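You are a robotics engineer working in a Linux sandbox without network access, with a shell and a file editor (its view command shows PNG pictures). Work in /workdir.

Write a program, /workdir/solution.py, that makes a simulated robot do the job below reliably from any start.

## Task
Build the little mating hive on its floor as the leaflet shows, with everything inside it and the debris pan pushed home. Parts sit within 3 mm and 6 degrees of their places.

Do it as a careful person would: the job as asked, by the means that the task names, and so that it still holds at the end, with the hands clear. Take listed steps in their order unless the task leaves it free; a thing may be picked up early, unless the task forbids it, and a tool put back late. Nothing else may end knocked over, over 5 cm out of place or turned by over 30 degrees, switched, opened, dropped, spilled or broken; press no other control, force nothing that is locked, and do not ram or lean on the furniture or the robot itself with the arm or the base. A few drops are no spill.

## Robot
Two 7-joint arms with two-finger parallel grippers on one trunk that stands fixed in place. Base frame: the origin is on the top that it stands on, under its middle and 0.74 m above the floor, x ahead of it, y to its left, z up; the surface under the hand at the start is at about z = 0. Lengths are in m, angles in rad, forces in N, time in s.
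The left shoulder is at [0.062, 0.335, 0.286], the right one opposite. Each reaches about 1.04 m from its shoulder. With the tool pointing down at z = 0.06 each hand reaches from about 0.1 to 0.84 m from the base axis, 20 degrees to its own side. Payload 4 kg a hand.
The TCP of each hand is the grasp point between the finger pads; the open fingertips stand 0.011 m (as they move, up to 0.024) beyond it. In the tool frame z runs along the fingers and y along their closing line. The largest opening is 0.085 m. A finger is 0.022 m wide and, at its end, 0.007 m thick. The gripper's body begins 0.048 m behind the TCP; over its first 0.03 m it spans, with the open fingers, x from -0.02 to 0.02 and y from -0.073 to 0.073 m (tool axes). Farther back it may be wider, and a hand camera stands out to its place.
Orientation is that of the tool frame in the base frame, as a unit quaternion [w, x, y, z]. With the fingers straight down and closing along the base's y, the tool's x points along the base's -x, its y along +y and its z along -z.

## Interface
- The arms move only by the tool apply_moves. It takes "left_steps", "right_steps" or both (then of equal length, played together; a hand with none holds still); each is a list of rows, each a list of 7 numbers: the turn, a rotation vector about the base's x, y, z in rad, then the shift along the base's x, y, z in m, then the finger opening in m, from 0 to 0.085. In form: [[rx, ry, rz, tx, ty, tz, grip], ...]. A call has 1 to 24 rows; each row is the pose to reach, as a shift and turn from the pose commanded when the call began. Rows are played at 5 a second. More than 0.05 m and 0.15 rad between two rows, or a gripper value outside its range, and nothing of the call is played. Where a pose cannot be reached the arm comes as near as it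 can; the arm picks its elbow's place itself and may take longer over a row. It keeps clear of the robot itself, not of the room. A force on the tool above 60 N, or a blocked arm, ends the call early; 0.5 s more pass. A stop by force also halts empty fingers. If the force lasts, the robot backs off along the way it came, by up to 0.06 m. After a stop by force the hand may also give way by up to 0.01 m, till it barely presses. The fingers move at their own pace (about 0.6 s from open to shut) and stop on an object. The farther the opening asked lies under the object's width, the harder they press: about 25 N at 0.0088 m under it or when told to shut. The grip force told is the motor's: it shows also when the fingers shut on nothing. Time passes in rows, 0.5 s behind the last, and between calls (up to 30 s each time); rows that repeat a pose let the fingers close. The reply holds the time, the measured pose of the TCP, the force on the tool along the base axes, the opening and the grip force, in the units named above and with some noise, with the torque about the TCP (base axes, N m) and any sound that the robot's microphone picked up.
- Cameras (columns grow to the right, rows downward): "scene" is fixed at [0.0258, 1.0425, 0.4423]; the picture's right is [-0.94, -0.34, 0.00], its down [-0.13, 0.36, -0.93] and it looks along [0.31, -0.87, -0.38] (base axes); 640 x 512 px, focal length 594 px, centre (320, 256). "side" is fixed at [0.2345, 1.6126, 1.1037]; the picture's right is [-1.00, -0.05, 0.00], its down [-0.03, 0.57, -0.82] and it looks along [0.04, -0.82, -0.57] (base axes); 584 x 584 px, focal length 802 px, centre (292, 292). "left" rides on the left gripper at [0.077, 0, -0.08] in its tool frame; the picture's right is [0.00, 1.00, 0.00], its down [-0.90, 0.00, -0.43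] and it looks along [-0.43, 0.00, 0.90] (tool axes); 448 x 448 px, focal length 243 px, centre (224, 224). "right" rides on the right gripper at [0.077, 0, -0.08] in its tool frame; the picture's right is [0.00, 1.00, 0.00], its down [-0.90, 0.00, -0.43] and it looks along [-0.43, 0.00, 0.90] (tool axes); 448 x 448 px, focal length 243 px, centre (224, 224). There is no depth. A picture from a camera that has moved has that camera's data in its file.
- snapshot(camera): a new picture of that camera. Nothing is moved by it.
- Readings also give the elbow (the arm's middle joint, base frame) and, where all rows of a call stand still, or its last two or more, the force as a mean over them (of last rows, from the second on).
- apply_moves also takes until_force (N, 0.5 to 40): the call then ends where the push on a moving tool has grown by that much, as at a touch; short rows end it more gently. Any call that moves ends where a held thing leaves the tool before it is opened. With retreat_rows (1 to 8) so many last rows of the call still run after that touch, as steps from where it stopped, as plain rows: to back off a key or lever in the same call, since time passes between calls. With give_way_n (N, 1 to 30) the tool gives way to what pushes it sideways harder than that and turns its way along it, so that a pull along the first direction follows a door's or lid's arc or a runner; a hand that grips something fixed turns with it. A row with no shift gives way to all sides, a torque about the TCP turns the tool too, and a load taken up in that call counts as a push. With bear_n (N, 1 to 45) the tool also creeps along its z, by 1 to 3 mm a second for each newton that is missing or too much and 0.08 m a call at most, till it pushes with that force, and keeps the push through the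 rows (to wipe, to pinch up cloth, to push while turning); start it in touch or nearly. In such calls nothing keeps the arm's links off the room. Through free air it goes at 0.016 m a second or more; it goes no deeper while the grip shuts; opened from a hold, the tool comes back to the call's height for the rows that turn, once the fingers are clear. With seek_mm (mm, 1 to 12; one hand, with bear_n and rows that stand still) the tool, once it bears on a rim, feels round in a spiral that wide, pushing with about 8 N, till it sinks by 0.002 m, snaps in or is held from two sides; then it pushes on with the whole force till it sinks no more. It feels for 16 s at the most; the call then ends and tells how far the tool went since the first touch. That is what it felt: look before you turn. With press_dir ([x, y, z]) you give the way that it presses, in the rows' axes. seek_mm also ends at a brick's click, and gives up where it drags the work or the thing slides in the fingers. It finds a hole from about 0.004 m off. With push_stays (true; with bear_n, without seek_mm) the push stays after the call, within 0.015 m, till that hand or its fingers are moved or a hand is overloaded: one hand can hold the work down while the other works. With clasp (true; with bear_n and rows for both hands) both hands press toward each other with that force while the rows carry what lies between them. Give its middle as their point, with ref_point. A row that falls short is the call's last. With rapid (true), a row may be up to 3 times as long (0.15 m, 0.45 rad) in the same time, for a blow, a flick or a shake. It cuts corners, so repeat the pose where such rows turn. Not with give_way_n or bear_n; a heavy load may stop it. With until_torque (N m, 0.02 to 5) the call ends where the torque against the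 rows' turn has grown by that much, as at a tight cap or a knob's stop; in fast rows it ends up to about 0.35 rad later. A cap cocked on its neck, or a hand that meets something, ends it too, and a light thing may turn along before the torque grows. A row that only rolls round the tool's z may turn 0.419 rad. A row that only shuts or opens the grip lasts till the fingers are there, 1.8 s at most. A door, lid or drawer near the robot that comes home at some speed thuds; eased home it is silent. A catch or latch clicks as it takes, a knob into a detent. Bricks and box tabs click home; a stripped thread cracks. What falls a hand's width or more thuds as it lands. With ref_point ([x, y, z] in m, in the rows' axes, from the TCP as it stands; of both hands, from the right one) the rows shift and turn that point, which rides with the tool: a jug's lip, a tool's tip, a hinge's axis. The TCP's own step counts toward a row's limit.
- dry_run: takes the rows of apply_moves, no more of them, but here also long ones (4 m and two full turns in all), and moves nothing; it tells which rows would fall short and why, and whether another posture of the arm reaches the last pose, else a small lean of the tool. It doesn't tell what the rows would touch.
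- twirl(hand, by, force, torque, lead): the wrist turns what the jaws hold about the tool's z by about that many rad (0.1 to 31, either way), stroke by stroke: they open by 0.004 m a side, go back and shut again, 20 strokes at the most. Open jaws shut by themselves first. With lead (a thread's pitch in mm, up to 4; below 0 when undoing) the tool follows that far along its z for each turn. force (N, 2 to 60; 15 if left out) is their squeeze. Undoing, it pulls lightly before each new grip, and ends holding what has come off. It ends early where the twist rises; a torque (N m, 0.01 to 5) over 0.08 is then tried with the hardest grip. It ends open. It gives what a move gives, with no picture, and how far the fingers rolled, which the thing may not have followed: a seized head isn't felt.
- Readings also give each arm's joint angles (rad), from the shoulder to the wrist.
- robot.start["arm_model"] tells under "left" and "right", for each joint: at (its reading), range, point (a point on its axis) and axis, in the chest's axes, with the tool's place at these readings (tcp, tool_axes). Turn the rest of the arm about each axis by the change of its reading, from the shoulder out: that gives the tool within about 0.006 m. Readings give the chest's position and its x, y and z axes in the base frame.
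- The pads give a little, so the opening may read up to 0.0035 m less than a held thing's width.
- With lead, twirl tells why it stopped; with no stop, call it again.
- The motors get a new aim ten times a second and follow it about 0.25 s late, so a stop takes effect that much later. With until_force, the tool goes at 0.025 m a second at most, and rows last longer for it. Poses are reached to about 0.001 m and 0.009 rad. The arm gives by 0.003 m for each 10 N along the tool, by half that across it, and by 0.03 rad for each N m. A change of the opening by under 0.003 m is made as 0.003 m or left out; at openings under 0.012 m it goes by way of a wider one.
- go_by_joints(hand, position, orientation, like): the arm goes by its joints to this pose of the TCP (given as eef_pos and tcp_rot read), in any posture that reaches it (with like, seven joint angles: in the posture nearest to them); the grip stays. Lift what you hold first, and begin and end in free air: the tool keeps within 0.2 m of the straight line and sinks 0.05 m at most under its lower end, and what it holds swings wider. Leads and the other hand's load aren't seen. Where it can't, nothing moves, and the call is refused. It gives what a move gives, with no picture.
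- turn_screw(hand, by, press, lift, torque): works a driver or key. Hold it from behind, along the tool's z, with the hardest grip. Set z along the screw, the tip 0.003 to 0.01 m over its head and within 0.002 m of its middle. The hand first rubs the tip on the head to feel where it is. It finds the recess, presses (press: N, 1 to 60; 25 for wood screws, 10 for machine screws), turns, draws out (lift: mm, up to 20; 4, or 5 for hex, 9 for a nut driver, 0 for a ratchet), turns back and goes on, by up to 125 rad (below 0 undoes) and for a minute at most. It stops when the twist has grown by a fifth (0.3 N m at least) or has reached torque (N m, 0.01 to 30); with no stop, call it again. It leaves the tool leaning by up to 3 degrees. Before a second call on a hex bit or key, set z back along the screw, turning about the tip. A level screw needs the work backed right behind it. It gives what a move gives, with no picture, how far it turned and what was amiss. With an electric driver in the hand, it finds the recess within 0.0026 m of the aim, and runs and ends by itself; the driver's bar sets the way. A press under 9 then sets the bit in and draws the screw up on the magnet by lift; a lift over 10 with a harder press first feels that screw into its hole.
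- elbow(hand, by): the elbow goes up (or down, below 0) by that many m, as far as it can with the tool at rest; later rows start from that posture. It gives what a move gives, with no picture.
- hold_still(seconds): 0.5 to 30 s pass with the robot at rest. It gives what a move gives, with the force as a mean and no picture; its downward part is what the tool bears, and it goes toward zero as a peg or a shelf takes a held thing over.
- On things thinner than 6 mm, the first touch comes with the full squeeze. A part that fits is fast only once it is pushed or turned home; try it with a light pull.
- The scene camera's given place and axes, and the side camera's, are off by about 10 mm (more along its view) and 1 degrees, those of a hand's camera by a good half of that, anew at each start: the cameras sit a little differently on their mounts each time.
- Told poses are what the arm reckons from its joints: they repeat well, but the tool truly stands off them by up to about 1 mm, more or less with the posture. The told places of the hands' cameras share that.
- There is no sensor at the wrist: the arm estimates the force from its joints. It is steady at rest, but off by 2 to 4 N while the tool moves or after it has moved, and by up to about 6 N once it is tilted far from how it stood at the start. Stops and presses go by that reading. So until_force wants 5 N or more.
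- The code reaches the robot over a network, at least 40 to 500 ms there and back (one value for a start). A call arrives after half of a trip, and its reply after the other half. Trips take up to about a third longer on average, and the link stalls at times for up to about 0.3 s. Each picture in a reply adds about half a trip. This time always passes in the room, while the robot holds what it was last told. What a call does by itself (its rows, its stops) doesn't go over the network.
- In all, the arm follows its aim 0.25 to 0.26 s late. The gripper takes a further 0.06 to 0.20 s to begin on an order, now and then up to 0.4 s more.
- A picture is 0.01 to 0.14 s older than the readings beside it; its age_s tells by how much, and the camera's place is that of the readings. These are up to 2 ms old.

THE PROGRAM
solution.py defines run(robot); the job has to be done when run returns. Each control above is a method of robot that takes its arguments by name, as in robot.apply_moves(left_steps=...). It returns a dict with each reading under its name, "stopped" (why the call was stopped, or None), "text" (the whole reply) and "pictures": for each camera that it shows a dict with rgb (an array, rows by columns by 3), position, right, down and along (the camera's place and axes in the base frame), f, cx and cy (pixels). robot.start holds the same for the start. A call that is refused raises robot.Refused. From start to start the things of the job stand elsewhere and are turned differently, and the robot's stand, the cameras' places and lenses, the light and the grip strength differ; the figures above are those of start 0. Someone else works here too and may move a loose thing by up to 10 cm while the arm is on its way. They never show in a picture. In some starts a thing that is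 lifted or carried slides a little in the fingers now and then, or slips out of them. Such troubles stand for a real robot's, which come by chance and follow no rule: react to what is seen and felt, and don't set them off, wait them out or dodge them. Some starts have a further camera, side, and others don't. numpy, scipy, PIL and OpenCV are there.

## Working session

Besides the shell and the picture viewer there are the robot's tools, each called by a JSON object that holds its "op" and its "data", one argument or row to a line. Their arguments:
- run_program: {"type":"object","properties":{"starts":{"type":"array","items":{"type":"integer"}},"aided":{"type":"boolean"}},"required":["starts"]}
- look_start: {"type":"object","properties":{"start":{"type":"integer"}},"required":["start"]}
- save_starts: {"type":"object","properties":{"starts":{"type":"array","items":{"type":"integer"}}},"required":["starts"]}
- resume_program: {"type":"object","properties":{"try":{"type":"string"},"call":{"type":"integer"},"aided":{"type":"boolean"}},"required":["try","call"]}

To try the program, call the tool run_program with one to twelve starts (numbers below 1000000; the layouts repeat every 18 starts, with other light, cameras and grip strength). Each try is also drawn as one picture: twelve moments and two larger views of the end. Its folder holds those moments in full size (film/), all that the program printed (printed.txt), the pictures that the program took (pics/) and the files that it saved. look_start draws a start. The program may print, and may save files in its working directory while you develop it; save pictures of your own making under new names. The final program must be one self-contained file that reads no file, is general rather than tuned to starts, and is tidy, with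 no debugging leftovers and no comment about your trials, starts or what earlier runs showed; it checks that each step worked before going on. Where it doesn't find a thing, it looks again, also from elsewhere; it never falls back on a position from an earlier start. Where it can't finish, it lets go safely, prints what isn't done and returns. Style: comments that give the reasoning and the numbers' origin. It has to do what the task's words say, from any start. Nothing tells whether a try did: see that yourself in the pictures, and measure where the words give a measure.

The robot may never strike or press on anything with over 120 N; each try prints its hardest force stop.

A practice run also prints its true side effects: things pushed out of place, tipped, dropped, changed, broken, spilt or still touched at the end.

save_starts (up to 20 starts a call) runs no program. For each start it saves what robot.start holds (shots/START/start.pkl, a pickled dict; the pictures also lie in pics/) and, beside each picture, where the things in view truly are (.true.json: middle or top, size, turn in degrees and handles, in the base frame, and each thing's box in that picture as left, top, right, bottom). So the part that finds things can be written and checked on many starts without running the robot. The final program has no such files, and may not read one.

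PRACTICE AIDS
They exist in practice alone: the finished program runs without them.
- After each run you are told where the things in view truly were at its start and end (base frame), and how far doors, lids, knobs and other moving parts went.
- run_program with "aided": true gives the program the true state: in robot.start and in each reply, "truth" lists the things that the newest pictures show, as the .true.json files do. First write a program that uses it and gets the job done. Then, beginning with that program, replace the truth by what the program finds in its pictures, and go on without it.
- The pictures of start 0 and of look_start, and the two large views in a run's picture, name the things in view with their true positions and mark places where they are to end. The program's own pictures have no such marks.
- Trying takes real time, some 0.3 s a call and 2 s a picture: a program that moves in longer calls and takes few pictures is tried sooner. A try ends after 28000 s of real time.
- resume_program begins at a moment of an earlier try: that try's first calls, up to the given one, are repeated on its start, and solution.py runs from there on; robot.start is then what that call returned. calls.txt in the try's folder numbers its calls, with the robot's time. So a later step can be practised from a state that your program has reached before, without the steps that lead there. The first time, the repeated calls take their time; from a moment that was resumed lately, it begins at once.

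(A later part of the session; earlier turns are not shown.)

```bash
cd /workdir; cat src/c_shapes.py
```

```text
# ----------------------------------------------------------------------------
# Shapes.  Every thing is a few coloured boxes and upright rods, written down
# in millimetres as measured in close pictures; the origin is under its middle.
# ----------------------------------------------------------------------------
WOOD, GREEN, BLUE, YELLOW, RED, ORANGE, CREAM, GREY, BROWN, PAPER, VENEER, PLAIN = range(12)


def box(x, y, z, colour):
    """A box.  A single number for x or y means from minus to plus that much."""
    spans = [(-s, s) if np.isscalar(s) else sorted(s) for s in (x, y, z)]
    return [[*np.transpose(spans).ravel(), colour, 0]]


def rod(x, y, radius, z, colour, corner=False):
    """An upright rod; of one that rounds off a corner only the outer quarter shows."""
    return [[x - radius, y - radius, z[0], x + radius, y + radius, z[1], colour, 1 + corner]]


def mirrored(solids, *axes):
    """The solids with their mirror images along each of the axes."""
    for axis in axes:
        images = np.array(solids, float)
        images[:, [axis, axis + 3]] = -images[:, [axis + 3, axis]]
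        solids = solids + images.tolist()
    return solids


def ring(x, y, radius, z):
    """The outline of a hole."""
    return [(x + radius * math.cos(a), y + radius * math.sin(a), z) for a in np.linspace(0, 2 * np.pi, 17)]


def steps(length, spacing):
    """Evenly spread shares of a length, at most this far apart."""
    count = max(1, math.ceil(length / spacing))
    return (np.arange(count) + 0.5) / count


class Shape:
    """Solids, with points on their edges (to fit) and on their skin (to recognise).

    An edge's row has the point, the direction, the way in to where the bevelled edge shows,
    and the edge's number.  turns tells in how many ways round the shape looks the same.
    """

    def __init__(self, solids, marks=(), spacing=2.5 * MM, bevel=0.0, turns=1):
        solids, self.bevel, self.turns = np.array(solids, float), bevel * MM, turns
        self.low, self.high = solids[:, :3] * MM, solids[:, 3:6] * MM
        self.colours, self.round, self.corner = solids[:, 6].astype(int), solids[:, 7] > 0, solids[:, 7] > 1
        self.middles, self.halves = (self.low + self.high) / 2, (self.high - self.low) / 2
        self.least, self.most = self.low.min(0), self.high.max(0)
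        self.middle, self.half = (self.least + self.most) / 2, (self.most - self.least) / 2
        self.radius, self.spacing = np.linalg.norm(self.half), spacing
        edges = [edge for i in range(len(solids)) for edge in (self.rims if self.round[i] else self.ridges)(i)]
        edges += [[[*(a + b) / 2, *unit(b - a), 0, 0, 0] for a, b in itertools.pairwise(np.array(line) * MM)] for line in marks]
        self.edges = np.array([[*row, number] for number, edge in enumerate(edges) for row in edge])
        skin = np.vstack([self.faces(i, self.radius / 16) for i in range(len(solids))])
        self.skin = skin[self.distance(skin[:, :3] + 0.1 * MM * skin[:, 3:6]) > 0]

    def balls(self):
        """Eighty small balls spread over the shape, corners first, to stand for it when it is carried."""
        points = np.vstack([self.edges[:, :3], self.skin[:, :3]])
        away, chosen = np.linalg.norm(points - self.middle, axis=1), []
        for _ in range(80):
            chosen.append(points[away.argmax()])
            to_newest = np.linalg.norm(points - chosen[-1], axis=1)
            away = np.minimum(away, to_newest) if chosen[1:] else to_newest
        return np.c_[chosen, np.full(80, away.max() / 4)]

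    def flips(self):
        """The ways round in which it takes up about the same room; colours hardly tell them apart."""
        turns = QUARTER_TURNS[(abs(abs(QUARTER_TURNS) @ self.half - self.half) < 0.13 * self.half.max()).all(1)]
        # A board with battens on it is turned over about the board.
        heights = {round(z, 3) for z in (self.middle[2], self.middles[self.halves.prod(1).argmax(), 2])}
        return np.vstack([poses_of(turns, (np.eye(3) - turns) @ [*self.middle[:2], z]) for z in heights])

    def hull(self):
        return ConvexHull(np.vstack([self.edges[:, :3], self.skin[:, :3]])).equations

    def rested(self, T):
        """The pose, tipped and lowered so that the side of its hull that is under its middle lies on the table."""
        normals, depths = self.hull[:, :3] @ T[:3, :3].T, -self.hull @ [*self.middle, 1]
        side = np.argmax(-normals[:, 2] / depths)
        axis = np.cross(normals[side], -EZ) + 1e-12
        R = turn(unit(axis) * math.asin(min(1, np.linalg.norm(axis)))) @ T[:3, :3]
        return pose([*carry(T, self.middle)[:2], depths[side]] - R @ self.middle, R)

    def ridges(self, i):
        """A box's edges, but not where they lie flush with a neighbour."""
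        for axis in np.flatnonzero(self.halves[i] > 1.6 * MM):
            along, across, upward = np.roll(np.eye(3), -axis, 0)
            sides = [a * across + b * upward for a, b in itertools.product((-1, 1), repeat=2)]
            shares = 2 * steps(2 * self.halves[i, axis], self.spacing)[:, None] - 1
            for side in sides:
                points = self.middles[i] + self.halves[i] * (side + shares * along)
                filled = sum(self.distance(points + 0.1 * MM * probe) == 0 for probe in sides)
                yield np.c_[points, np.tile(along, (len(points), 1)), np.outer(filled == 1, -side / 2)][filled % 2 == 1]

    def radials(self, i, angles):
        """The directions from a rod's axis at these angles, as far as it shows there."""
        radials = np.c_[np.cos(angles), np.sin(angles)]
        return radials[(radials * self.middles[i, :2] * self.corner[i] >= 0).all(1)]

    def rims(self, i):
        radius = self.halves[i, 0]
        for z, inward in (self.low[i, 2], 0.5), (self.high[i, 2], -0.5):
            yield [[*(self.middles[i, :2] + radius * out), z, -out[1], out[0], 0, *-out / 2, inward]
                   for out in self.radials(i, 2 * np.pi * steps(2 * np.pi * radius, self.spacing / 2))]

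    def faces(self, i, spacing):
        """Point, normal and colour on the faces of a solid."""
        found = []
        for axis, sign in itertools.product(range(3), (-1, 1)):
            shares = [[sign] if k == axis else 2 * steps(2 * self.halves[i, k], spacing) - 1 for k in range(3)]
            points = np.array(list(itertools.product(*shares)))
            normals = np.tile(sign * np.eye(3)[axis], (len(points), 1))
            if self.round[i]:
                # Squeeze the square onto the circle.
                points[:, :2] *= np.sqrt(1 - points[:, 1::-1] ** 2 / 2)
                normals = normals if axis == 2 else points * [1, 1, 0]
            if np.prod(np.delete(self.halves[i], axis)) > spacing ** 2 / 8:
                found.append(np.c_[self.middles[i] + self.halves[i] * points, normals, np.full(len(points), self.colours[i])])
        return np.vstack(found + [np.zeros((0, 7))])

    def outlines(self, eye):
        """The edges, with the lines where the rods turn away from this eye."""
        found = [self.edges]
        for i in np.flatnonzero(self.round):
            middle, half = self.middles[i], self.halves[i]
            away = np.linalg.norm((eye - middle)[:2])
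            if away > 1.5 * half[0]:
                angles = math.atan2(*(eye - middle)[1::-1]) + np.array([-1, 1]) * math.acos(half[0] / away)
                for out in self.radials(i, angles):
                    found.append([[*(middle + half * [*out, 2 * s - 1]), *EZ, 0, 0, 0, -len(found)] for s in steps(2 * half[2], 1.5 * MM)])
        return np.vstack(found)

    def distance(self, points):
        """How far the points lie outside; zero within."""
        corner = self.halves[:, 0] * self.round
        x, y, z = (np.maximum(abs(points[:, k, None] - self.middles[:, k]) - self.halves[:, k] + (k < 2) * corner, 0)
                   for k in range(3))
        return np.sqrt((np.maximum(np.sqrt(x * x + y * y) - corner, 0) ** 2 + z * z).min(1))

    def hits(self, eye, rays):
        """At what multiple of each ray from the eye the shape begins (inf for a miss)."""
        out = np.full(len(rays), np.inf)
        pace = 1 / np.where(abs(rays) < 1e-9, 1e-9, rays)
        ends = (self.least - eye) * pace, (self.most - eye) * pace
        near = np.flatnonzero(np.minimum(*ends).max(1).clip(0) < np.maximum(*ends).min(1))
        # The solids are taken a hair smaller, so that none hides its own edges.
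        ends = [[(limit[:, k] - eye[k]) * pace[near, k, None] for limit in (self.low + 1e-4, self.high - 1e-4)] for k in range(3)]
        enter = np.maximum.reduce([np.minimum(*pair) for pair in ends])
        leave = np.minimum.reduce([np.maximum(*pair) for pair in ends])
        for i in np.flatnonzero(self.round):
            offset, level = (eye - self.middles[i])[:2], rays[near, :2]
            a, b = (level ** 2).sum(1) + 1e-12, level @ offset
            root = np.sqrt(np.maximum(b * b - a * (offset @ offset - (self.halves[i, 0] - 2e-4) ** 2), 0))
            enter[:, i], leave[:, i] = np.maximum(enter[:, i], (-b - root) / a), np.minimum(leave[:, i], (root - b) / a)
        out[near] = np.where((enter < leave) & (leave > 0), enter, np.inf).min(1)
        return out


def tray(x, y, height, wall, radius, colour):
    """An open box with rounded corners."""
    return (box(x - wall, y - wall, (0, wall), colour) + mirrored(box((x - wall, x), y - radius, (0, height), colour), 0)
            + mirrored(box(x - radius, (y - wall, y), (0, height), colour), 1)
            + mirrored(rod(x - radius, y - radius, radius, (0, height), colour, True), 0, 1))


# The floor: x runs from the entrance to the feeder end, the pan's slot opens toward -y.
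DECK, EAVES = 26, 126
POST = (box((89, 107), (49, 67), (DECK, EAVES), WOOD)
        + box((82, 89), (49, 53.4), (DECK, EAVES), WOOD) + box((82, 89), (62.6, 67), (DECK, EAVES), WOOD)
        + box((89, 93.4), (42, 49), (DECK, EAVES), WOOD) + box((102.6, 107), (42, 49), (DECK, EAVES), WOOD))
FLOOR = Shape(
    box(107, 67, (0, 4), BROWN) + mirrored(box((71, 107), 67, (4, 18), WOOD), 0) + box(71, (46, 67), (4, 18), WOOD)
    + box(107, 67, (18, DECK), WOOD) + mirrored(POST, 0, 1)
    + rod(98, 58, 3, (EAVES, 134), PLAIN) + rod(-98, -58, 3, (EAVES, 134), PLAIN)
    + box((-140, -107), 41.5, (18, DECK), WOOD) + box((-78, 22), 40, (DECK, DECK + 0.3), GREY)
    + box((31, 35), 40, (DECK, 30), WOOD) + box((82, 86), 35, (DECK, 30), WOOD)
    + mirrored(box((40, 76), (46, 50), (DECK, 30), WOOD), 1)
    + box((-122, -118), 32, (DECK, 30), WOOD) + mirrored(box((-118, -104), (27.5, 32), (DECK, 30), WOOD), 1))
PAN = Shape(tray(69.5, 54.7, 12, 1, 3, GREY) + box(12, (-82, -54.7), (0, 3), GREY) + rod(0, -73, 8, (3, 28), RED))
FEEDER = Shape(tray(22.5, 45, 80, 2, 3.5, ORANGE), bevel=0.3, turns=2)
# The feeder again, with no edges but the hollow ones inside it.
LINING = Shape(box(22.5, 45, (0, 2), ORANGE) + mirrored(box((20.5, 22.5), 45, (2, 80), ORANGE), 0) + mirrored(box(20.5, (43, 45), (2, 80), ORANGE), 1))
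LINING.edges = LINING.edges[~LINING.edges[:, 6:9].any(1)]
CANDY = Shape(box(16, 36, (0, 34), CREAM), bevel=0.8, turns=2)
END_WALL = Shape(box(48.5, 4, (0, 100), BLUE), bevel=0.45, turns=2)
ENTRANCE_WALL = Shape(box(48.5, 4, (12, 100), YELLOW) + mirrored(box((18, 48.5), 4, (0, 12), YELLOW), 0), bevel=0.45, turns=2)
TEETH = (-88.5, -76.2), (-56, -43.3), (-23, -10.2), (10, 19.7), (28.1, 88.5)
SIDE_WALL = Shape(sum((box(tooth, 4, (90, 100), GREEN) for tooth in TEETH), box(88.5, 4, (0, 90), GREEN)), bevel=0.25)
EXCLUDER = Shape(box(3, 62, (90, 98), GREY) + box(2, 47, (0, 90), GREY), turns=2)
BLOCK = Shape(box(6, 25, (0, 24), RED), bevel=0.9, turns=2)
FRAME = Shape(box(9, 62, (77, 85), WOOD) + mirrored(box(6, (40, 46), (0, 77), WOOD), 1)
              + box(6, 40, (0, 5.5), WOOD) + box(1, 40, (5.5, 77), YELLOW), bevel=0.15, turns=2)
CROWN = Shape(box(107, 67, (0, 6), WOOD) + box(7, 50, (6, 22), WOOD) + mirrored(box((75, 89), 50, (6, 22), WOOD), 0),
              [ring(-49.6, 0, 7, 6), ring(98, 58, 4, 6), ring(-98, -58, 4, 6)])
CELL = Shape(rod(0, 0, 10.8, (31, 43), RED) + rod(0, 0, 6, (21, 31), RED) + rod(0, 0, 4.5, (5, 21), PLAIN) + rod(0, 0, 2, (0, 5), PLAIN), turns=24)
# Its wax tip is smooth.
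CELL.edges = CELL.edges[CELL.edges[:, 2] > 20 * MM]
ROOF = Shape(box(114.5, 74.5, (0, 35), GREEN) + box(114.5, 74.5, (35, 37), GREY) + box(30, 7, (37, 57), BROWN), turns=2)

# What is on the table besides the parts: two racks with pegs, and a stand for the cell.
WALL_RACK = Shape(sum((mirrored(box((22, 38), (y + 5.3, y + 11), (8, 30), BROWN), 0, 1) for y in (-66, -22, 22, 66)),
                      box(94, 85, (0, 8), BROWN)))
FRAME_RACK = Shape(sum((mirrored(box((x + 7, x + 13), (22, 38), (8, 30), BROWN), 0, 1) for x in (-69, -23, 23, 69)),
                       box(88, 60, (0, 8), BROWN)))
CELL_STAND = Shape(rod(0, 0, 19.5, (0, 4), BROWN) + rod(0, 0, 13.3, (4, 35), BROWN), [ring(0, 0, 6, 35)])
# The leaflet is a sheet that leans back by 30 degrees from its lower edge.
LEAFLET = Shape(box((0, 298), 207.5, (-1, 0), PAPER), spacing=8 * MM)
# From about its lower edge: its stand, the table top, and the two walls behind that.
EASEL = Shape(box((80, 190), 130, (0, 120), PLAIN), spacing=1.0)
TABLE = Shape(box((-686, 214), (-678, 680), (-1, 0), VENEER), spacing=8 * MM)
ROOM = Shape(box((234, 400), 900, (0, 1500), PLAIN) + box((-900, 400), (-900, -728), (0, 1500), PLAIN), spacing=1.0)
LEAN = pose((0, 0, 8 * MM), turn(-EY * math.radians(59.7)))


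class Thing:
    """A shape at a pose, on the table or carried along by another thing or a hand."""

    def __init__(self, name, shape, at, on=None):
        self.name, self.shape, self.at, self.on = name, shape, at, on

    @property
    def T(self):
        return self.at if self.on is None else self.on.T @ self.at

    @T.setter
    def T(self, value):
        self.at = value if self.on is None else inverse(self.on.T) @ value

    def fix_to(self, carrier):
        """From now on the thing goes with the carrier (None: stays where it is)."""
        here, self.on = self.T, carrier
        self.T = here

    def middle(self):
        return carry(self.T, self.shape.middle)

    def pivot(self):
        """The frame in which its small motions are reckoned: in a hand between the pads, else at its middle."""
        if self.on is None:
            return pose(self.middle())
        return pose(self.middle(), self.on.T[:3, :3]) if isinstance(self.on, Thing) else self.on.pads()

    def turn_toward(self, T):
        """Of the ways round that look the same, take the one nearest to this pose."""
        ways = [self.T @ flat(0, 0, 2 * np.pi * i / self.shape.turns) for i in range(self.shape.turns)]
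        self.T = min(ways, key=lambda way: apart(way, T)[1])


# ----------------------------------------------------------------------------
# The robot's body as balls (x, y, z, radius), measured in pictures of it.
# ----------------------------------------------------------------------------
def chain(start, end, radius):
    """Balls along a line, close enough to make a smooth rod."""
    count = math.ceil(math.dist(start, end) / (0.8 * radius)) + 1
    return np.c_[np.linspace(start, end, count), np.full(count, radius)]


def fingertip(gap):
    """How far the tips stand beyond the TCP: the fingers swing on links of 57 mm."""
    return math.sqrt((57 * MM) ** 2 - (gap / 2 - 5 * MM) ** 2) - 32 * MM


def finger_balls(gap):
    """Both fingers, in the tool frame: tip, pad, knuckle and the links behind."""
    y, z = gap / 2 / MM, fingertip(gap) / MM
    finger = [(x, y + 3.5, z - 3.5, 3.5) for x in (-8, -2.7, 2.7, 8)]
    finger += [(x, y + 6.3, z - back, 6.3) for x in (-5.5, 5.5) for back in (12, 21, 30)]
    finger += [(x, y + 7, z - 53, 7) for x in (-13, 13)]
    finger += [(0, y + 15, z - 44, 14), (0, y / 2 + 36, z / 2 - 58, 15), (0, 47 + y / 8, -62 - 0.66 * y, 16)]
    return np.vstack([finger, np.array(finger) * [1, -1, 1, 1]]) * MM


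# The palm and the gripper's body, the camera on its bracket, and the box opposite.
HAND_BALLS = MM * np.vstack([
    chain((0, -22, -70), (0, 22, -70), 21), [(0, 0, -108, 41), (0, 0, -135, 41), (-44, 0, -95, 20), (-44, 0, -112, 20)],
    [(81, 0, -100, 22), (55, 0, -115, 18)], chain((52, -30, -157), (52, 30, -157), 22)])
# The camera pole stands between the arms and leans back.
POLE_BALLS = MM * np.vstack([chain((0, 0, 10), (0, 0, 55), 52), chain((-30, 0, 75), (-110, 0, 75), 38),
                             chain((-80, 0, 90), (-380, 0, 900), 28)])
# The robot's own planner also keeps the arms out of the space above the pole.
TRUNK_BALLS = np.vstack([POLE_BALLS, MM * chain((-200, 0, 100), (-100, 0, 850), 45)])
```

```bash
cd /workdir; cat src/d_vision.py
```

```text
# ----------------------------------------------------------------------------
# Pictures.  Only the hands' cameras are used: they come close, and their
# poses are known from the joints.
# ----------------------------------------------------------------------------
# The camera in the tool frame, as the robot's description gives it.
MOUNT = pose((0.0767, 0, -0.0803), turn(EY * -0.4445) @ turn(EZ * np.pi / 2))
# Within one picture the told camera pose is good to about 2 mrad and 0.8 mm; the
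# mount as a whole may be off by 10 mrad and 6 mm.
VIEW_SCATTER = np.repeat([0.002, 0.8 * MM], 3)
MOUNT_SCATTER = np.repeat([0.010, 6 * MM], 3)


# A shade is (log red/green, log blue/green, log green) less the table's, which takes
# out each camera's cast and exposure.  A colour runs from its lit to its shaded look.
SHADES = {WOOD: [(-0.05, -0.14, 0.65), (0.17, -0.52, -0.9)], GREEN: [(-0.42, 0.06, 0.5), (-0.42, -0.22, -1.0)],
          BLUE: [(-0.47, 0.52, 0.45), (-0.48, 0.42, -1.3)], YELLOW: [(-0.07, -0.38, 0.75), (0.10, -0.85, -0.9)],
          RED: [(0.38, 0.21, 0.1), (1.20, 0.05, -1.4)], ORANGE: [(0.28, -0.25, 0.3), (0.75, -1.10, -1.4)],
          CREAM: [(-0.18, 0.09, 0.9), (-0.09, 0.0, -0.2)], GREY: [(-0.21, 0.23, 0.9), (-0.18, 0.18, -1.1)],
          BROWN: [(0.04, -0.09, 0.3), (0.16, -0.34, -1.2)], PAPER: [(-0.20, 0.14, 0.9), (-0.19, 0.12, 0.3)],
          VENEER: [(-0.02, 0.02, 0.2), (0.03, -0.04, -0.9)]}
SHADE_SPREAD = np.array([0.07, 0.09, 0.5])


class Camera:
    """What is learnt about one camera: the error of its mount, and the table's tint in it."""

    def __init__(self):
        self.error = np.zeros(6)
        self.doubt = 8 * MM
        self.table = np.array([0.25, -0.30, 4.5])

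    def learn_table(self, views):
        """Take the table's shade as the median of what lies at its height ahead of the robot."""
        ground = np.mgrid[0.1:0.55:0.01, -0.35:0.35:0.01, 0:1].reshape(3, -1).T
        shades = []
        for view in views:
            points = carry(inverse(view.T), ground)
            shades.append(look_up(view.shades, view.pixels(points[view.open_to(points)])))
        self.table = np.median(np.vstack(shades), 0)


def look_up(image, pixels, smooth=False):
    """The image's values at an array of pixel places; zero outside."""
    pixels = np.asarray(pixels, np.float32)
    if pixels.size == 0:
        return np.zeros(pixels.shape[:-1] + image.shape[2:], image.dtype)
    how = cv2.INTER_CUBIC if smooth else cv2.INTER_LINEAR
    rows = pixels.reshape(-1, pixels.shape[-2], 2)
    # OpenCV takes maps of less than 32768 rows.
    values = [cv2.remap(image, rows[i:i + 30000], None, how) for i in range(0, len(rows), 30000)]
    return np.concatenate(values).reshape(pixels.shape[:-1] + image.shape[2:])


def distinct(across, along, faint):
    """How distinct an edge is (0 to 4), from the picture's slopes across and along it."""
    return ((across - 1.5 * along) / faint).clip(0, 4)


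class View:
    """One picture with its camera's pose, and how far away the robot's own body is in each pixel."""

    def __init__(self, picture, camera, balls):
        self.camera, self.slip = camera, np.zeros(6)
        axes = np.array([picture["right"], picture["down"], picture["along"]]).T
        self.told = pose(picture["position"], Rotation.from_matrix(axes).as_matrix())
        # The told centre counts from the corner of the first pixel, not from its middle.
        self.f, self.centre = picture["f"], np.array([picture["cx"], picture["cy"]]) - 0.5
        self.rgb = picture["rgb"]
        soft = cv2.GaussianBlur(self.rgb.astype(np.float32), (0, 0), 0.6)
        self.slopes = cv2.Scharr(soft, -1, 1, 0) / 32, cv2.Scharr(soft, -1, 0, 1) / 32
        # A step counts as an edge from 3 % of the brightness, over the grain of 1.5 levels.
        self.faint = 0.03 * cv2.GaussianBlur(soft.mean(2), (0, 0), 1.5) + 1.5
        logs = np.log(soft + 3)
        self.shades = np.dstack([logs[..., 0] - logs[..., 1], logs[..., 2] - logs[..., 1], logs[..., 1]])
        self.balls, self.maps = balls, {}
        self.mask_robot()

    @property
    def T(self):
        return self.told @ nudge(self.camera.error + self.slip)

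    def mask_robot(self):
        self.robot = np.full(self.faint.shape, 9, np.float32)
        centres = carry(inverse(self.T), self.balls[:, :3])
        around = np.linspace(0, 2 * np.pi, 16, endpoint=False)[:, None]
        for i in np.argsort(-centres[:, 2]):
            centre, radius = centres[i], self.balls[i, 3] + self.camera.doubt
            if centre[2] > 0.5 * radius and centre @ centre > (1.3 * radius) ** 2:
                right = unit(np.cross(EY, centre))
                rim = centre + 1.05 * radius * (np.cos(around) * right + np.sin(around) * np.cross(unit(centre), right))
                outline = self.pixels(rim).clip(-5000, 5000).round().astype(np.int32)
                cv2.fillConvexPoly(self.robot, outline, centre[2] - self.balls[i, 3] / 2)

    def pixels(self, points):
        """Where points given in the camera's own axes lie in the picture."""
        return points[..., :2] / np.maximum(points[..., 2:], 1e-3) * self.f + self.centre

    def open_to(self, points):
        """Which points (camera axes) are in the picture and not behind the robot."""
        pixels = self.pixels(points)
        inside = (abs(pixels - self.centre) < self.centre - 4).all(-1) & (points[..., 2] > 0.03)
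        column, row = np.moveaxis(np.where(inside[..., None], pixels + 0.5, 0).astype(int), -1, 0)
        return inside & (self.robot[row, column] > points[..., 2])

    def visible(self, points, scene):
        """Which points (camera axes) nothing hides."""
        clear = self.open_to(points)
        for thing in scene:
            if clear.any():
                local = inverse(thing.T) @ self.T
                clear[clear] = thing.shape.hits(local[:3, 3], points[clear] @ local[:3, :3].T) > 0.9995
        return clear

    def worth(self, things):
        """How much of the things is in the picture, and how large."""
        points = carry(inverse(self.T), np.vstack([carry(t.T, t.shape.skin[::40, :3]) for t in things]))
        return (self.open_to(points) / np.linalg.norm(points, axis=1)).mean()

    def likeness(self, colour):
        """How like the colour each pixel is, from 0 to 1."""
        if colour not in self.maps:
            lit, shaded = np.array(SHADES[colour]) / SHADE_SPREAD
            offset, line = ((self.shades - self.camera.table) / SHADE_SPREAD - lit).astype(np.float32), np.float32(shaded - lit)
            share = (offset @ line / (line @ line)).clip(0, 1.3)
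            # Colours scatter more in the shade, and the more the darker their weakest channel is.
            slack = 1 + 0.7 * share + {RED: 1, ORANGE: 1, YELLOW: 0.5, BLUE: 0.5}.get(colour, 0) * (1 + 1.5 * share)
            self.maps[colour] = 1 / (1 + (((offset - share[..., None] * line) ** 2).sum(2) / (3 * slack ** 2)) ** 3)
            if colour == CREAM:
                # Under the lamp it may be burnt out, and then has no tint left.
                self.maps[colour][self.rgb[..., :2].min(2) > 235] = 0.8
        return self.maps[colour]

    def depths(self, scene):
        """How far off the robot or a known thing is in each pixel."""
        height, width = self.robot.shape
        grid = (np.mgrid[1.5:width:4, 1.5:height:4].T - self.centre) / self.f
        rays = np.c_[grid.reshape(-1, 2), np.ones(grid.size // 2)]
        nearest = np.full(len(rays), 9.0)
        for thing in scene:
            local = inverse(thing.T) @ self.T
            nearest = np.minimum(nearest, thing.shape.hits(local[:3, 3], rays @ local[:3, :3].T))
        nearest = cv2.erode(nearest.reshape(grid.shape[:2]).astype(np.float32), np.ones((3, 3)))
        return np.minimum(self.robot, cv2.resize(nearest, (width, height), interpolation=cv2.INTER_NEAREST))

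    def edges_of(self, thing, scene):
        """Point, direction and number of the thing's edges as far as they show, in its own frame."""
        to_camera = inverse(self.T) @ thing.T
        edges = thing.shape.outlines(inverse(to_camera)[:3, 3])
        # Points closer together than two pixels tell nothing new.
        pixel = np.linalg.norm(carry(to_camera, thing.shape.middle)) / self.f
        edges = edges[::max(1, int(2 * pixel / thing.shape.spacing))]
        edges = edges[self.visible(carry(to_camera, edges[:, :3]), scene)]
        return np.c_[edges[:, :3] + thing.shape.bevel * edges[:, 6:9], edges[:, 3:6], edges[:, 9]]

    def pictured(self, thing, edges):
        """The edge points in the camera's axes, the way across each in the picture, and whether it has a length there."""
        to_camera = inverse(self.T) @ thing.T
        points, directions = carry(to_camera, edges[:, :3]), edges[:, 3:6] @ to_camera[:3, :3].T
        along = directions[:, :2] - points[:, :2] * directions[:, 2:] / np.maximum(points[:, 2:], 1e-3)
        length = np.linalg.norm(along, axis=1) + 1e-9
        return points, along[:, ::-1] * [-1, 1] / length[:, None], length > 0.25

    def edge_maps(self):
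        """How distinct an edge each pixel has, for each of eight ways that it may run."""
        x, y = self.slopes
        xx, yy, xy = (np.einsum("ijk,ijk->ij", a, b) / 3 for a, b in ((x, x), (y, y), (x, y)))
        maps = []
        for angle in np.arange(8) * np.pi / 8:
            along = (xx + yy) / 2 + (xx - yy) / 2 * math.cos(2 * angle) + xy * math.sin(2 * angle)
            maps.append(np.sqrt(distinct(np.sqrt(abs(xx + yy - along)), np.sqrt(abs(along)), self.faint)))
        return np.array(maps, np.float16)

    def agreement(self, things, scene, motions):
        """For each motion of the things: how distinct the picture's edges are under theirs, as a sum and a count."""
        edges = [(thing.T, self.edges_of(thing, scene)) for thing in things]
        ends = np.vstack([carry(T, np.stack([rows[:, :3], rows[:, :3] + MM * rows[:, 3:6]], 1)) for T, rows in edges])
        ends = np.float32(ends[np.random.default_rng(0).permutation(len(ends))[:300]])
        to_camera = np.float32(inverse(self.T) @ motions)
        first, second = (ends[:, k] @ to_camera[:, :3, :3].swapaxes(1, 2) + to_camera[:, None, :3, 3] for k in (0, 1))
        pixels, shown = self.pixels(first), self.open_to(first)
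        run = self.pixels(second) - pixels
        way = (np.arctan2(run[..., 1], run[..., 0]) * 8 / np.pi).round().astype(int) % 8
        column, row = np.moveaxis(np.where(shown[..., None], pixels + 0.5, 0).astype(int), -1, 0)
        return np.array([(self.edge_maps[way, row, column] * shown).sum(1, float), shown.sum(1)])

    def nearest_edges(self, pixels, normals, reach):
        """How far along each normal the picture has an edge, and how distinct it is (0 to 1)."""
        offsets = np.arange(-reach - 0.5, reach + 0.6, 0.5)
        places = pixels[:, None] + normals[:, None] * offsets[:, None]
        x, y = (look_up(slope, places, True) for slope in self.slopes)
        a, b = normals[:, None, :1], normals[:, None, 1:]
        across, along = np.sqrt(((x * a + y * b) ** 2).mean(2)), np.sqrt(((y * a - x * b) ** 2).mean(2))
        strength = distinct(across, along, look_up(self.faint, places).clip(1.5))[:, 1:-1]
        peaks = (across[:, 1:-1] >= across[:, :-2]) & (across[:, 1:-1] > across[:, 2:]) & (strength > 0.7)
        rows = np.arange(len(pixels))
        best = (peaks * np.sqrt(strength) * np.exp(-1.4 * (offsets[1:-1] / reach) ** 2)).argmax(1)
        before, at, after = (across[rows, best + k] for k in range(3))
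        exact = offsets[best + 1] + 0.25 * (before - after) / np.minimum(before - 2 * at + after, -1e-6)
        found = peaks[rows, best]
        return exact * found, strength[rows, best] / 4 * found


# ----------------------------------------------------------------------------
# Fitting poses to the edges in pictures.
# ----------------------------------------------------------------------------
def standing(shift, angle):
    """How far a thing that rests on something level may be off: about and along the base's axes."""
    return np.array([0.002, 0.002, angle, shift, shift, 0.3 * MM])


def level(T, rest=np.eye(4)):
    """The pose with the height and tilt of a resting pose; by default, upright on the table."""
    return flat(*T[:2, 3], yaw_of(T @ inverse(rest)), rest[2, 3]) @ pose(rotation=rest[:3, :3])


def fit(views, scene, free, using, reaches=(4, 3, 2, 1.5, 1.5), mounts=False, scatter=VIEW_SCATTER, locks=None):
    """Move things till the edges of those in `using` lie on edges in the views (Gauss-Newton, robustly weighted).

    free maps each thing to how far it may be off, as turns and shifts at its pivot; what
    rides on a free thing goes with it.  Each view's pose may give by the scatter, and with
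    mounts each camera's too.  Edges are sought within each of the reaches (pixels) in turn.
    With locks, a view's pose for each (view, thing), they are first sought as seen from there.
    """
    cameras = list(dict.fromkeys(view.camera for view in views)) if mounts else []
    place = {unknown: 6 * i + np.arange(6) for i, unknown in enumerate([*free, *views, *cameras])}
    prior = np.concatenate([*free.values(), *[scatter] * len(views), *[MOUNT_SCATTER] * len(cameras)]) ** -2.0
    state = np.concatenate([np.zeros(6 * len(free)), *[v.slip for v in views], *[c.error for c in cameras]])
    for step, reach in enumerate(reaches):
        if step % 3 == 0:
            showing = {(view, thing): view.edges_of(thing, scene) for view in views for thing in using}
        pivots = {mover: mover.pivot() for mover in free}
        H, g = np.diag(prior), -prior * state
        for (view, thing), edges in showing.items():
            locked = bool(locks) and step == 0
            if len(edges) < 4 or locked and (view, thing) not in locks:
                continue
            points, normals, usable = view.pictured(thing, edges)
            pixels = view.pixels(points)
            sought = view.pixels(carry(inverse(locks[view, thing]) @ thing.T, edges[:, :3])) if locked else pixels
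            offsets, weights = view.nearest_edges(sought, normals, reach)
            # Neighbouring points err alike, so each counts as if it were good to a pixel only.
            weights = weights * usable / (1 + (offsets / (0.3 * reach)) ** 2)
            offsets += ((sought - pixels) * normals).sum(1)
            pull = np.c_[normals, -(normals * points[:, :2]).sum(1) / points[:, 2]] * view.f / points[:, 2:]
            blocks = {eye: -np.c_[np.cross(points, pull), pull] for eye in (view, view.camera) if eye in place}
            for mover in {thing, thing.on}.intersection(free):
                pivot = inverse(view.T) @ pivots[mover]
                blocks[mover] = np.c_[np.cross(points - pivot[:3, 3], pull) @ pivot[:3, :3], pull @ pivot[:3, :3]]
            rows, index = np.column_stack([*blocks.values(), offsets]), np.concatenate([place[unknown] for unknown in blocks])
            # A whole edge may be off by 0.2 mm in the shape and 0.15 pixels in the picture,
            # which no number of points on it averages out.
            members = (np.unique(edges[:, 6])[:, None] == edges[:, 6]) * weights
            sums, variance = members @ rows, (0.2 * MM * view.f / points[:, 2].mean()) ** 2 + 0.15 ** 2
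            products = (rows.T * weights) @ rows - (sums.T / (members.sum(1) + 1 / variance)) @ sums
            H[np.ix_(index, index)] += products[:-1, :-1]
            g[index] += products[:-1, -1]
        change = np.linalg.solve(H, g)
        state += change
        # What rides is moved first, while its carrier still stands where the pivots were taken.
        for mover in sorted(free, key=lambda m: m.on not in free):
            mover.T = pivots[mover] @ nudge(change[place[mover]]) @ inverse(pivots[mover]) @ mover.T
        for view in views:
            view.slip = state[place[view]].copy()
        for camera in cameras:
            camera.error = state[place[camera]].copy()


def family(thing, scene):
    """The thing and what rides on it."""
    return [thing] + [other for other in scene if other.on is thing]


# How well pictures bear things out: the shares of their edges and of their colours that are
# there, a score made of both, and how many pixels of edge were in sight.  A true match has
# 0.6 to 0.85 of its edges there, one that is a few pixels off up to 0.55, a false one up to 0.4.
Support = collections.namedtuple("Support", "score edges colours length")
GOOD, FAIR = 0.68, 0.5


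def missing(found, shape):
    """Whether pictures with a thing's place in sight speak against it.  In deep shade edges
    fade, but paint still tells itself from the wood all round."""
    painted = WOOD not in shape.colours
    return found.length > 60 and found.score < 0.3 and not (painted and found.colours > 0.65)


def support(views, scene, things):
    edge = colour = edge_count = colour_count = length = 0
    for view, thing in itertools.product(views, things):
        to_camera = inverse(view.T) @ thing.T
        # Near views show more, and count for more.
        weight = 1 / (carry(to_camera, thing.shape.middle) ** 2).sum()
        edges = view.edges_of(thing, scene)
        if len(edges):
            points, normals, usable = view.pictured(thing, edges)
            offsets, strength = view.nearest_edges(view.pixels(points), normals, 1.5)
            edge += weight * (usable * (strength > 0) * np.exp(-offsets ** 2 / 2)).sum()
            edge_count, length = edge_count + weight * usable.sum(), length + 2 * usable.sum()
        skin = thing.shape.skin[thing.shape.skin[:, 6] != PLAIN][::3]
        points = carry(to_camera, skin[:, :3])
        facing = -(unit(points) * (skin[:, 3:6] @ to_camera[:3, :3].T)).sum(1)
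        shown = facing > 0.2
        shown[shown] = view.visible(points[shown], scene)
        for kind in np.unique(skin[shown, 6]):
            these = shown & (skin[:, 6] == kind)
            colour += weight * look_up(view.likeness(int(kind)), view.pixels(points[these])) @ facing[these]
        colour_count += weight * facing[shown].sum()
    edges, colours = edge / max(edge_count, 1e-9), colour / max(colour_count, 1e-9)
    return Support(edges * min(1, 0.5 + colours), edges, colours, length)


@contextlib.contextmanager
def on_trial(views):
    """A fit that may be a wrong one mustn't leave its mark on the views."""
    slips = [view.slip for view in views]
    yield
    for view, view.slip in zip(views, slips):
        pass


def likely_motions(views, scene, things, pivot, *spans):
    """The three motions that put the things' edges best on the pictures', out of a grid of them.

    The grid has turns about and shifts along the pivot's axes: a list of values for each.
    Round its ten highest peaks it is gone through again, three times as finely.
    """
    def scored(grid):
        rows = grid.reshape(-1, 6)
        motions = np.tile(np.eye(4), (len(rows), 1, 1))
        motions[:, :3, :3], motions[:, :3, 3] = Rotation.from_rotvec(rows[:, :3]).as_matrix(), rows[:, 3:]
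        batches = np.array_split(pivot @ motions @ inverse(pivot), 1 + len(rows) // 2500)
        total, count = np.hstack([sum(view.agreement(things, scene, batch) for view in views) for batch in batches])
        # A few points may lie on edges by chance.
        return (total / (count + 30) * (count > 20)).reshape(grid.shape[:-1])

    grid = np.stack(np.meshgrid(*spans, indexing="ij"), -1)
    scores = scored(grid)
    peaks = (scores == ndimage.maximum_filter(scores, 3)) & (scores > 0)
    if not peaks.any():
        return []
    thirds = [np.arange(-2, 3) * (span[1] - span[0]) / 3 if np.ndim(span) else [0] for span in spans]
    grid = grid[peaks][np.argsort(-scores[peaks])[:10], None] + list(itertools.product(*thirds))
    scores = scored(grid)
    return [pivot @ nudge(grid[i, scores[i].argmax()]) @ inverse(pivot) for i in np.argsort(-scores.max(1))[:3]]


def lock_on(view, scene, things):
    """The pose from which the view shows the things as they stand, or None.

    Edges lie only a few pixels apart, so a fit from one start may settle on the wrong ones.
    """
    best, best_pose, pixels = FAIR, None, np.arange(-12, 13, 1.5) / view.f
    for motion in likely_motions([view], scene, things, view.T, pixels, pixels, 0, 0, 0, 0):
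        with on_trial([view]):
            view.slip = view.slip - np.r_[turn_of(inverse(view.T) @ motion @ view.T), 0, 0, 0]
            fit([view], scene, {}, things, (3, 2.5, 2, 2, 1.5, 1.5), scatter=MOUNT_SCATTER)
            found = support([view], scene, things)
            if found.score > best:
                best, best_pose = found.score, view.T
        if best > GOOD:
            break
    return best_pose


def careful_fit(views, scene, free, groups, mounts=False):
    """Fit things after locking each view on to each group of them; tells the views that locked on to the first."""
    poses = {(view, i): lock_on(view, scene, group) for view in views for i, group in enumerate(groups)}
    locks = {(view, thing): T for (view, i), T in poses.items() if T is not None for thing in groups[i]}
    fit(views, scene, free, sum(groups, []), (2, 2.5, 2, 1.5, 1.5, 1.5), mounts, locks=locks)
    return [view for view in views if poses[view, 0] is not None]


# ----------------------------------------------------------------------------
# Searching.  The pictures are laid onto level planes at the heights of a thing's
# upper faces, and its pattern of colours and edges is slid and turned over them.
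# ----------------------------------------------------------------------------
EDGE = -1


def pattern(things, cell):
    """Rows of x, y, height, colour (or EDGE), direction and weight, for the things seen from
    above.  Their faces and edges count for them, their colour just beyond counts against."""
    def uncovered(points, slack):
        eye = 50 * EZ
        return np.min([t.shape.hits(carry(inverse(t.T), eye), (points - eye) @ t.T[:3, :3]) for t in things], 0) > 1 + slack

    rows = []
    for thing in things:
        skin, edges = thing.shape.skin, thing.shape.edges
        skin = skin[(skin[:, 3:6] @ thing.T[2, :3] > 0.45) & (skin[:, 6] != PLAIN)]
        rows.append(np.c_[carry(thing.T, skin[:, :3]), skin[:, 6], np.zeros(len(skin))])
        along = edges[:, 3:6] @ thing.T[:3, :3].T
        level = abs(along[:, 2]) < 0.3
        # Edges on the ground are hidden from half of all sides.
        edges = np.c_[carry(thing.T, edges[:, :3]), np.full(len(edges), EDGE), np.arctan2(along[:, 1], along[:, 0])][level]
        rows.append(edges[edges[:, 2] > thing.middle()[2] * (thing.shape.half[2] > 7 * MM and thing.shape is not FLOOR)- MM])
    rows = np.vstack(rows)
    rows = rows[uncovered(rows[:, :3], -1e-5)]
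    # Heights within a cell of one another share a plane, and the six fullest planes are kept.
    heights, groups, dice = [], [], np.random.default_rng(0)
    while len(rows) and len(heights) < 6:
        counts = (abs(rows[::7, None, 2] - rows[:, 2]) < 0.6 * cell).sum(1)
        on_plane = abs(rows[:, 2] - rows[::7, 2][counts.argmax()]) < 0.6 * cell
        heights.append(np.median(rows[on_plane, 2]))
        rows[on_plane, 2] = heights[-1]
        groups += [rows[on_plane & (rows[:, 3] == kind)] for kind in np.unique(rows[on_plane, 3])]
        rows = rows[abs(rows[:, 2] - heights[-1]) > max(0.6 * cell, np.ptp(rows[:, 2]) * (cell > 10 * MM) / 8)]
    faces, lines, beyond = [], [], []
    for group in groups:
        count = 2 + int(2 * math.sqrt(len(group)))
        (lines if group[0, 3] == EDGE else faces).append(dice.permutation(group)[:count])
        if group[0, 3] != EDGE:
            around = dice.uniform(0, 2 * np.pi, 600)
            outside = dice.choice(group, 600)
            outside[:, :2] += 3 * cell * np.c_[np.cos(around), np.sin(around)]
            clear = np.min([t.shape.distance(carry(inverse(t.T), outside[:, :3])) for t in things], 0) > 1.5 * cell
            beyond.append(outside[clear & uncovered(outside[:, :3], 1)][:count])
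    return np.vstack([np.c_[rows, np.full(len(rows), weight / max(len(rows), 1))]
                      for rows, weight in zip(map(np.vstack, (faces, lines, beyond)), (0.5, 1.0, -0.3))])


def plane_evidence(views, scene, grid, wanted):
    """For each wanted (height, colour or EDGE): what the views show over the grid at that height.

    An edge is a complex number of twice its direction, so that edges which agree add up.
    """
    sums = {key: [0, 0.1] for key in wanted}
    for view in views:
        depths, from_base = view.depths(scene), inverse(view.T)
        level = (grid @ from_base[:3, :2].T + from_base[:3, 3]).astype(np.float32)
        for height in {key[0] for key in wanted}:
            points = level + np.float32(height * from_base[:3, 2])
            pixels = view.pixels(points).astype(np.float32)
            shown = (points[..., 2] > 0.03) & (look_up(depths, pixels) > points[..., 2] + 0.003)
            weight = cv2.erode(np.float32(shown), None) / np.einsum("ijk,ijk->ij", points, points)
            for key in (key for key in wanted if key[0] == height and weight.any()):
                if key[1] == EDGE:
                    shades = look_up(view.shades, pixels)
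                    x, y = cv2.Sobel(shades, -1, 0, 1), cv2.Sobel(shades, -1, 1, 0)
                    xx, yy, xy = (np.einsum("ijk,ijk->ij", a, b) for a, b in ((x, x), (y, y), (x, y)))
                    # A step of 12 % (four times that, after Sobel) counts half.
                    value = (yy - xx - 2j * xy) / (xx + yy + 0.5 ** 2)
                else:
                    value = look_up(view.likeness(int(key[1])), pixels)
                sums[key] = sums[key][0] + weight * value, sums[key][1] + weight
    means = {key: total / weight + np.zeros(grid.shape[:2]) for key, (total, weight) in sums.items()}
    return {key: [cv2.GaussianBlur(np.float32(part), (0, 0), 0.7) for part in (mean.real, mean.imag)] for key, mean in means.items()}


def likely_places(views, scene, things, within, count):
    """The planar motions that bring the things to where the views show them best.

    within(points) tells which places on the table may be tried.
    """
    cell = np.clip(max(t.shape.radius for t in things) / 24, 2.5 * MM, 15 * MM)
    rows = pattern(things, cell)
    rim = int(np.linalg.norm(rows[:, :2], axis=1).max() / cell) + 2
    coarse = np.mgrid[-0.6:1.3:0.02, -1.2:1.2:0.02].reshape(2, -1).T
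    coarse = coarse[within(coarse)]
    if len(coarse) == 0:
        return []
    low, high = coarse.min(0) - 0.02 - rim * cell, coarse.max(0) + 0.02 + rim * cell
    grid = np.mgrid[low[0]:high[0]:cell, low[1]:high[1]:cell].transpose(1, 2, 0)
    planes = plane_evidence(views, scene, grid, {tuple(key) for key in rows[:, 2:4]})
    inner = grid[rim:-rim, rim:-rim]
    best, best_yaw = np.zeros((2, *inner.shape[:2]), np.float32)
    for yaw in 2 * np.pi * steps(2 * np.pi * rim, 2):
        total = np.zeros_like(best)
        cells = (rows[:, :2] @ turn(EZ * yaw)[:2, :2].T / cell).round().astype(int) + rim
        for (i, j), (height, kind, direction, weight) in zip(cells.tolist(), rows[:, 2:].tolist()):
            shares = (math.cos(2 * (direction + yaw)), math.sin(2 * (direction + yaw))) if kind == EDGE else (1,)
            for plane, share in zip(planes[height, kind], shares):
                cv2.scaleAdd(plane[i:i + len(best), j:j + best.shape[1]], weight * share, total, total)
        best_yaw[total > best] = yaw
        best = np.maximum(best, total)
    best *= within(inner.reshape(-1, 2)).reshape(best.shape)
    peaks = np.argwhere((best == ndimage.maximum_filter(best, 7)) & (best > 0.12))
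    peaks = sorted(map(tuple, peaks), key=lambda p: -best[p])[:count]
    return [flat(*inner[p], float(best_yaw[p])) for p in peaks if best[p] > 0.7 * best[peaks[0]]]
```

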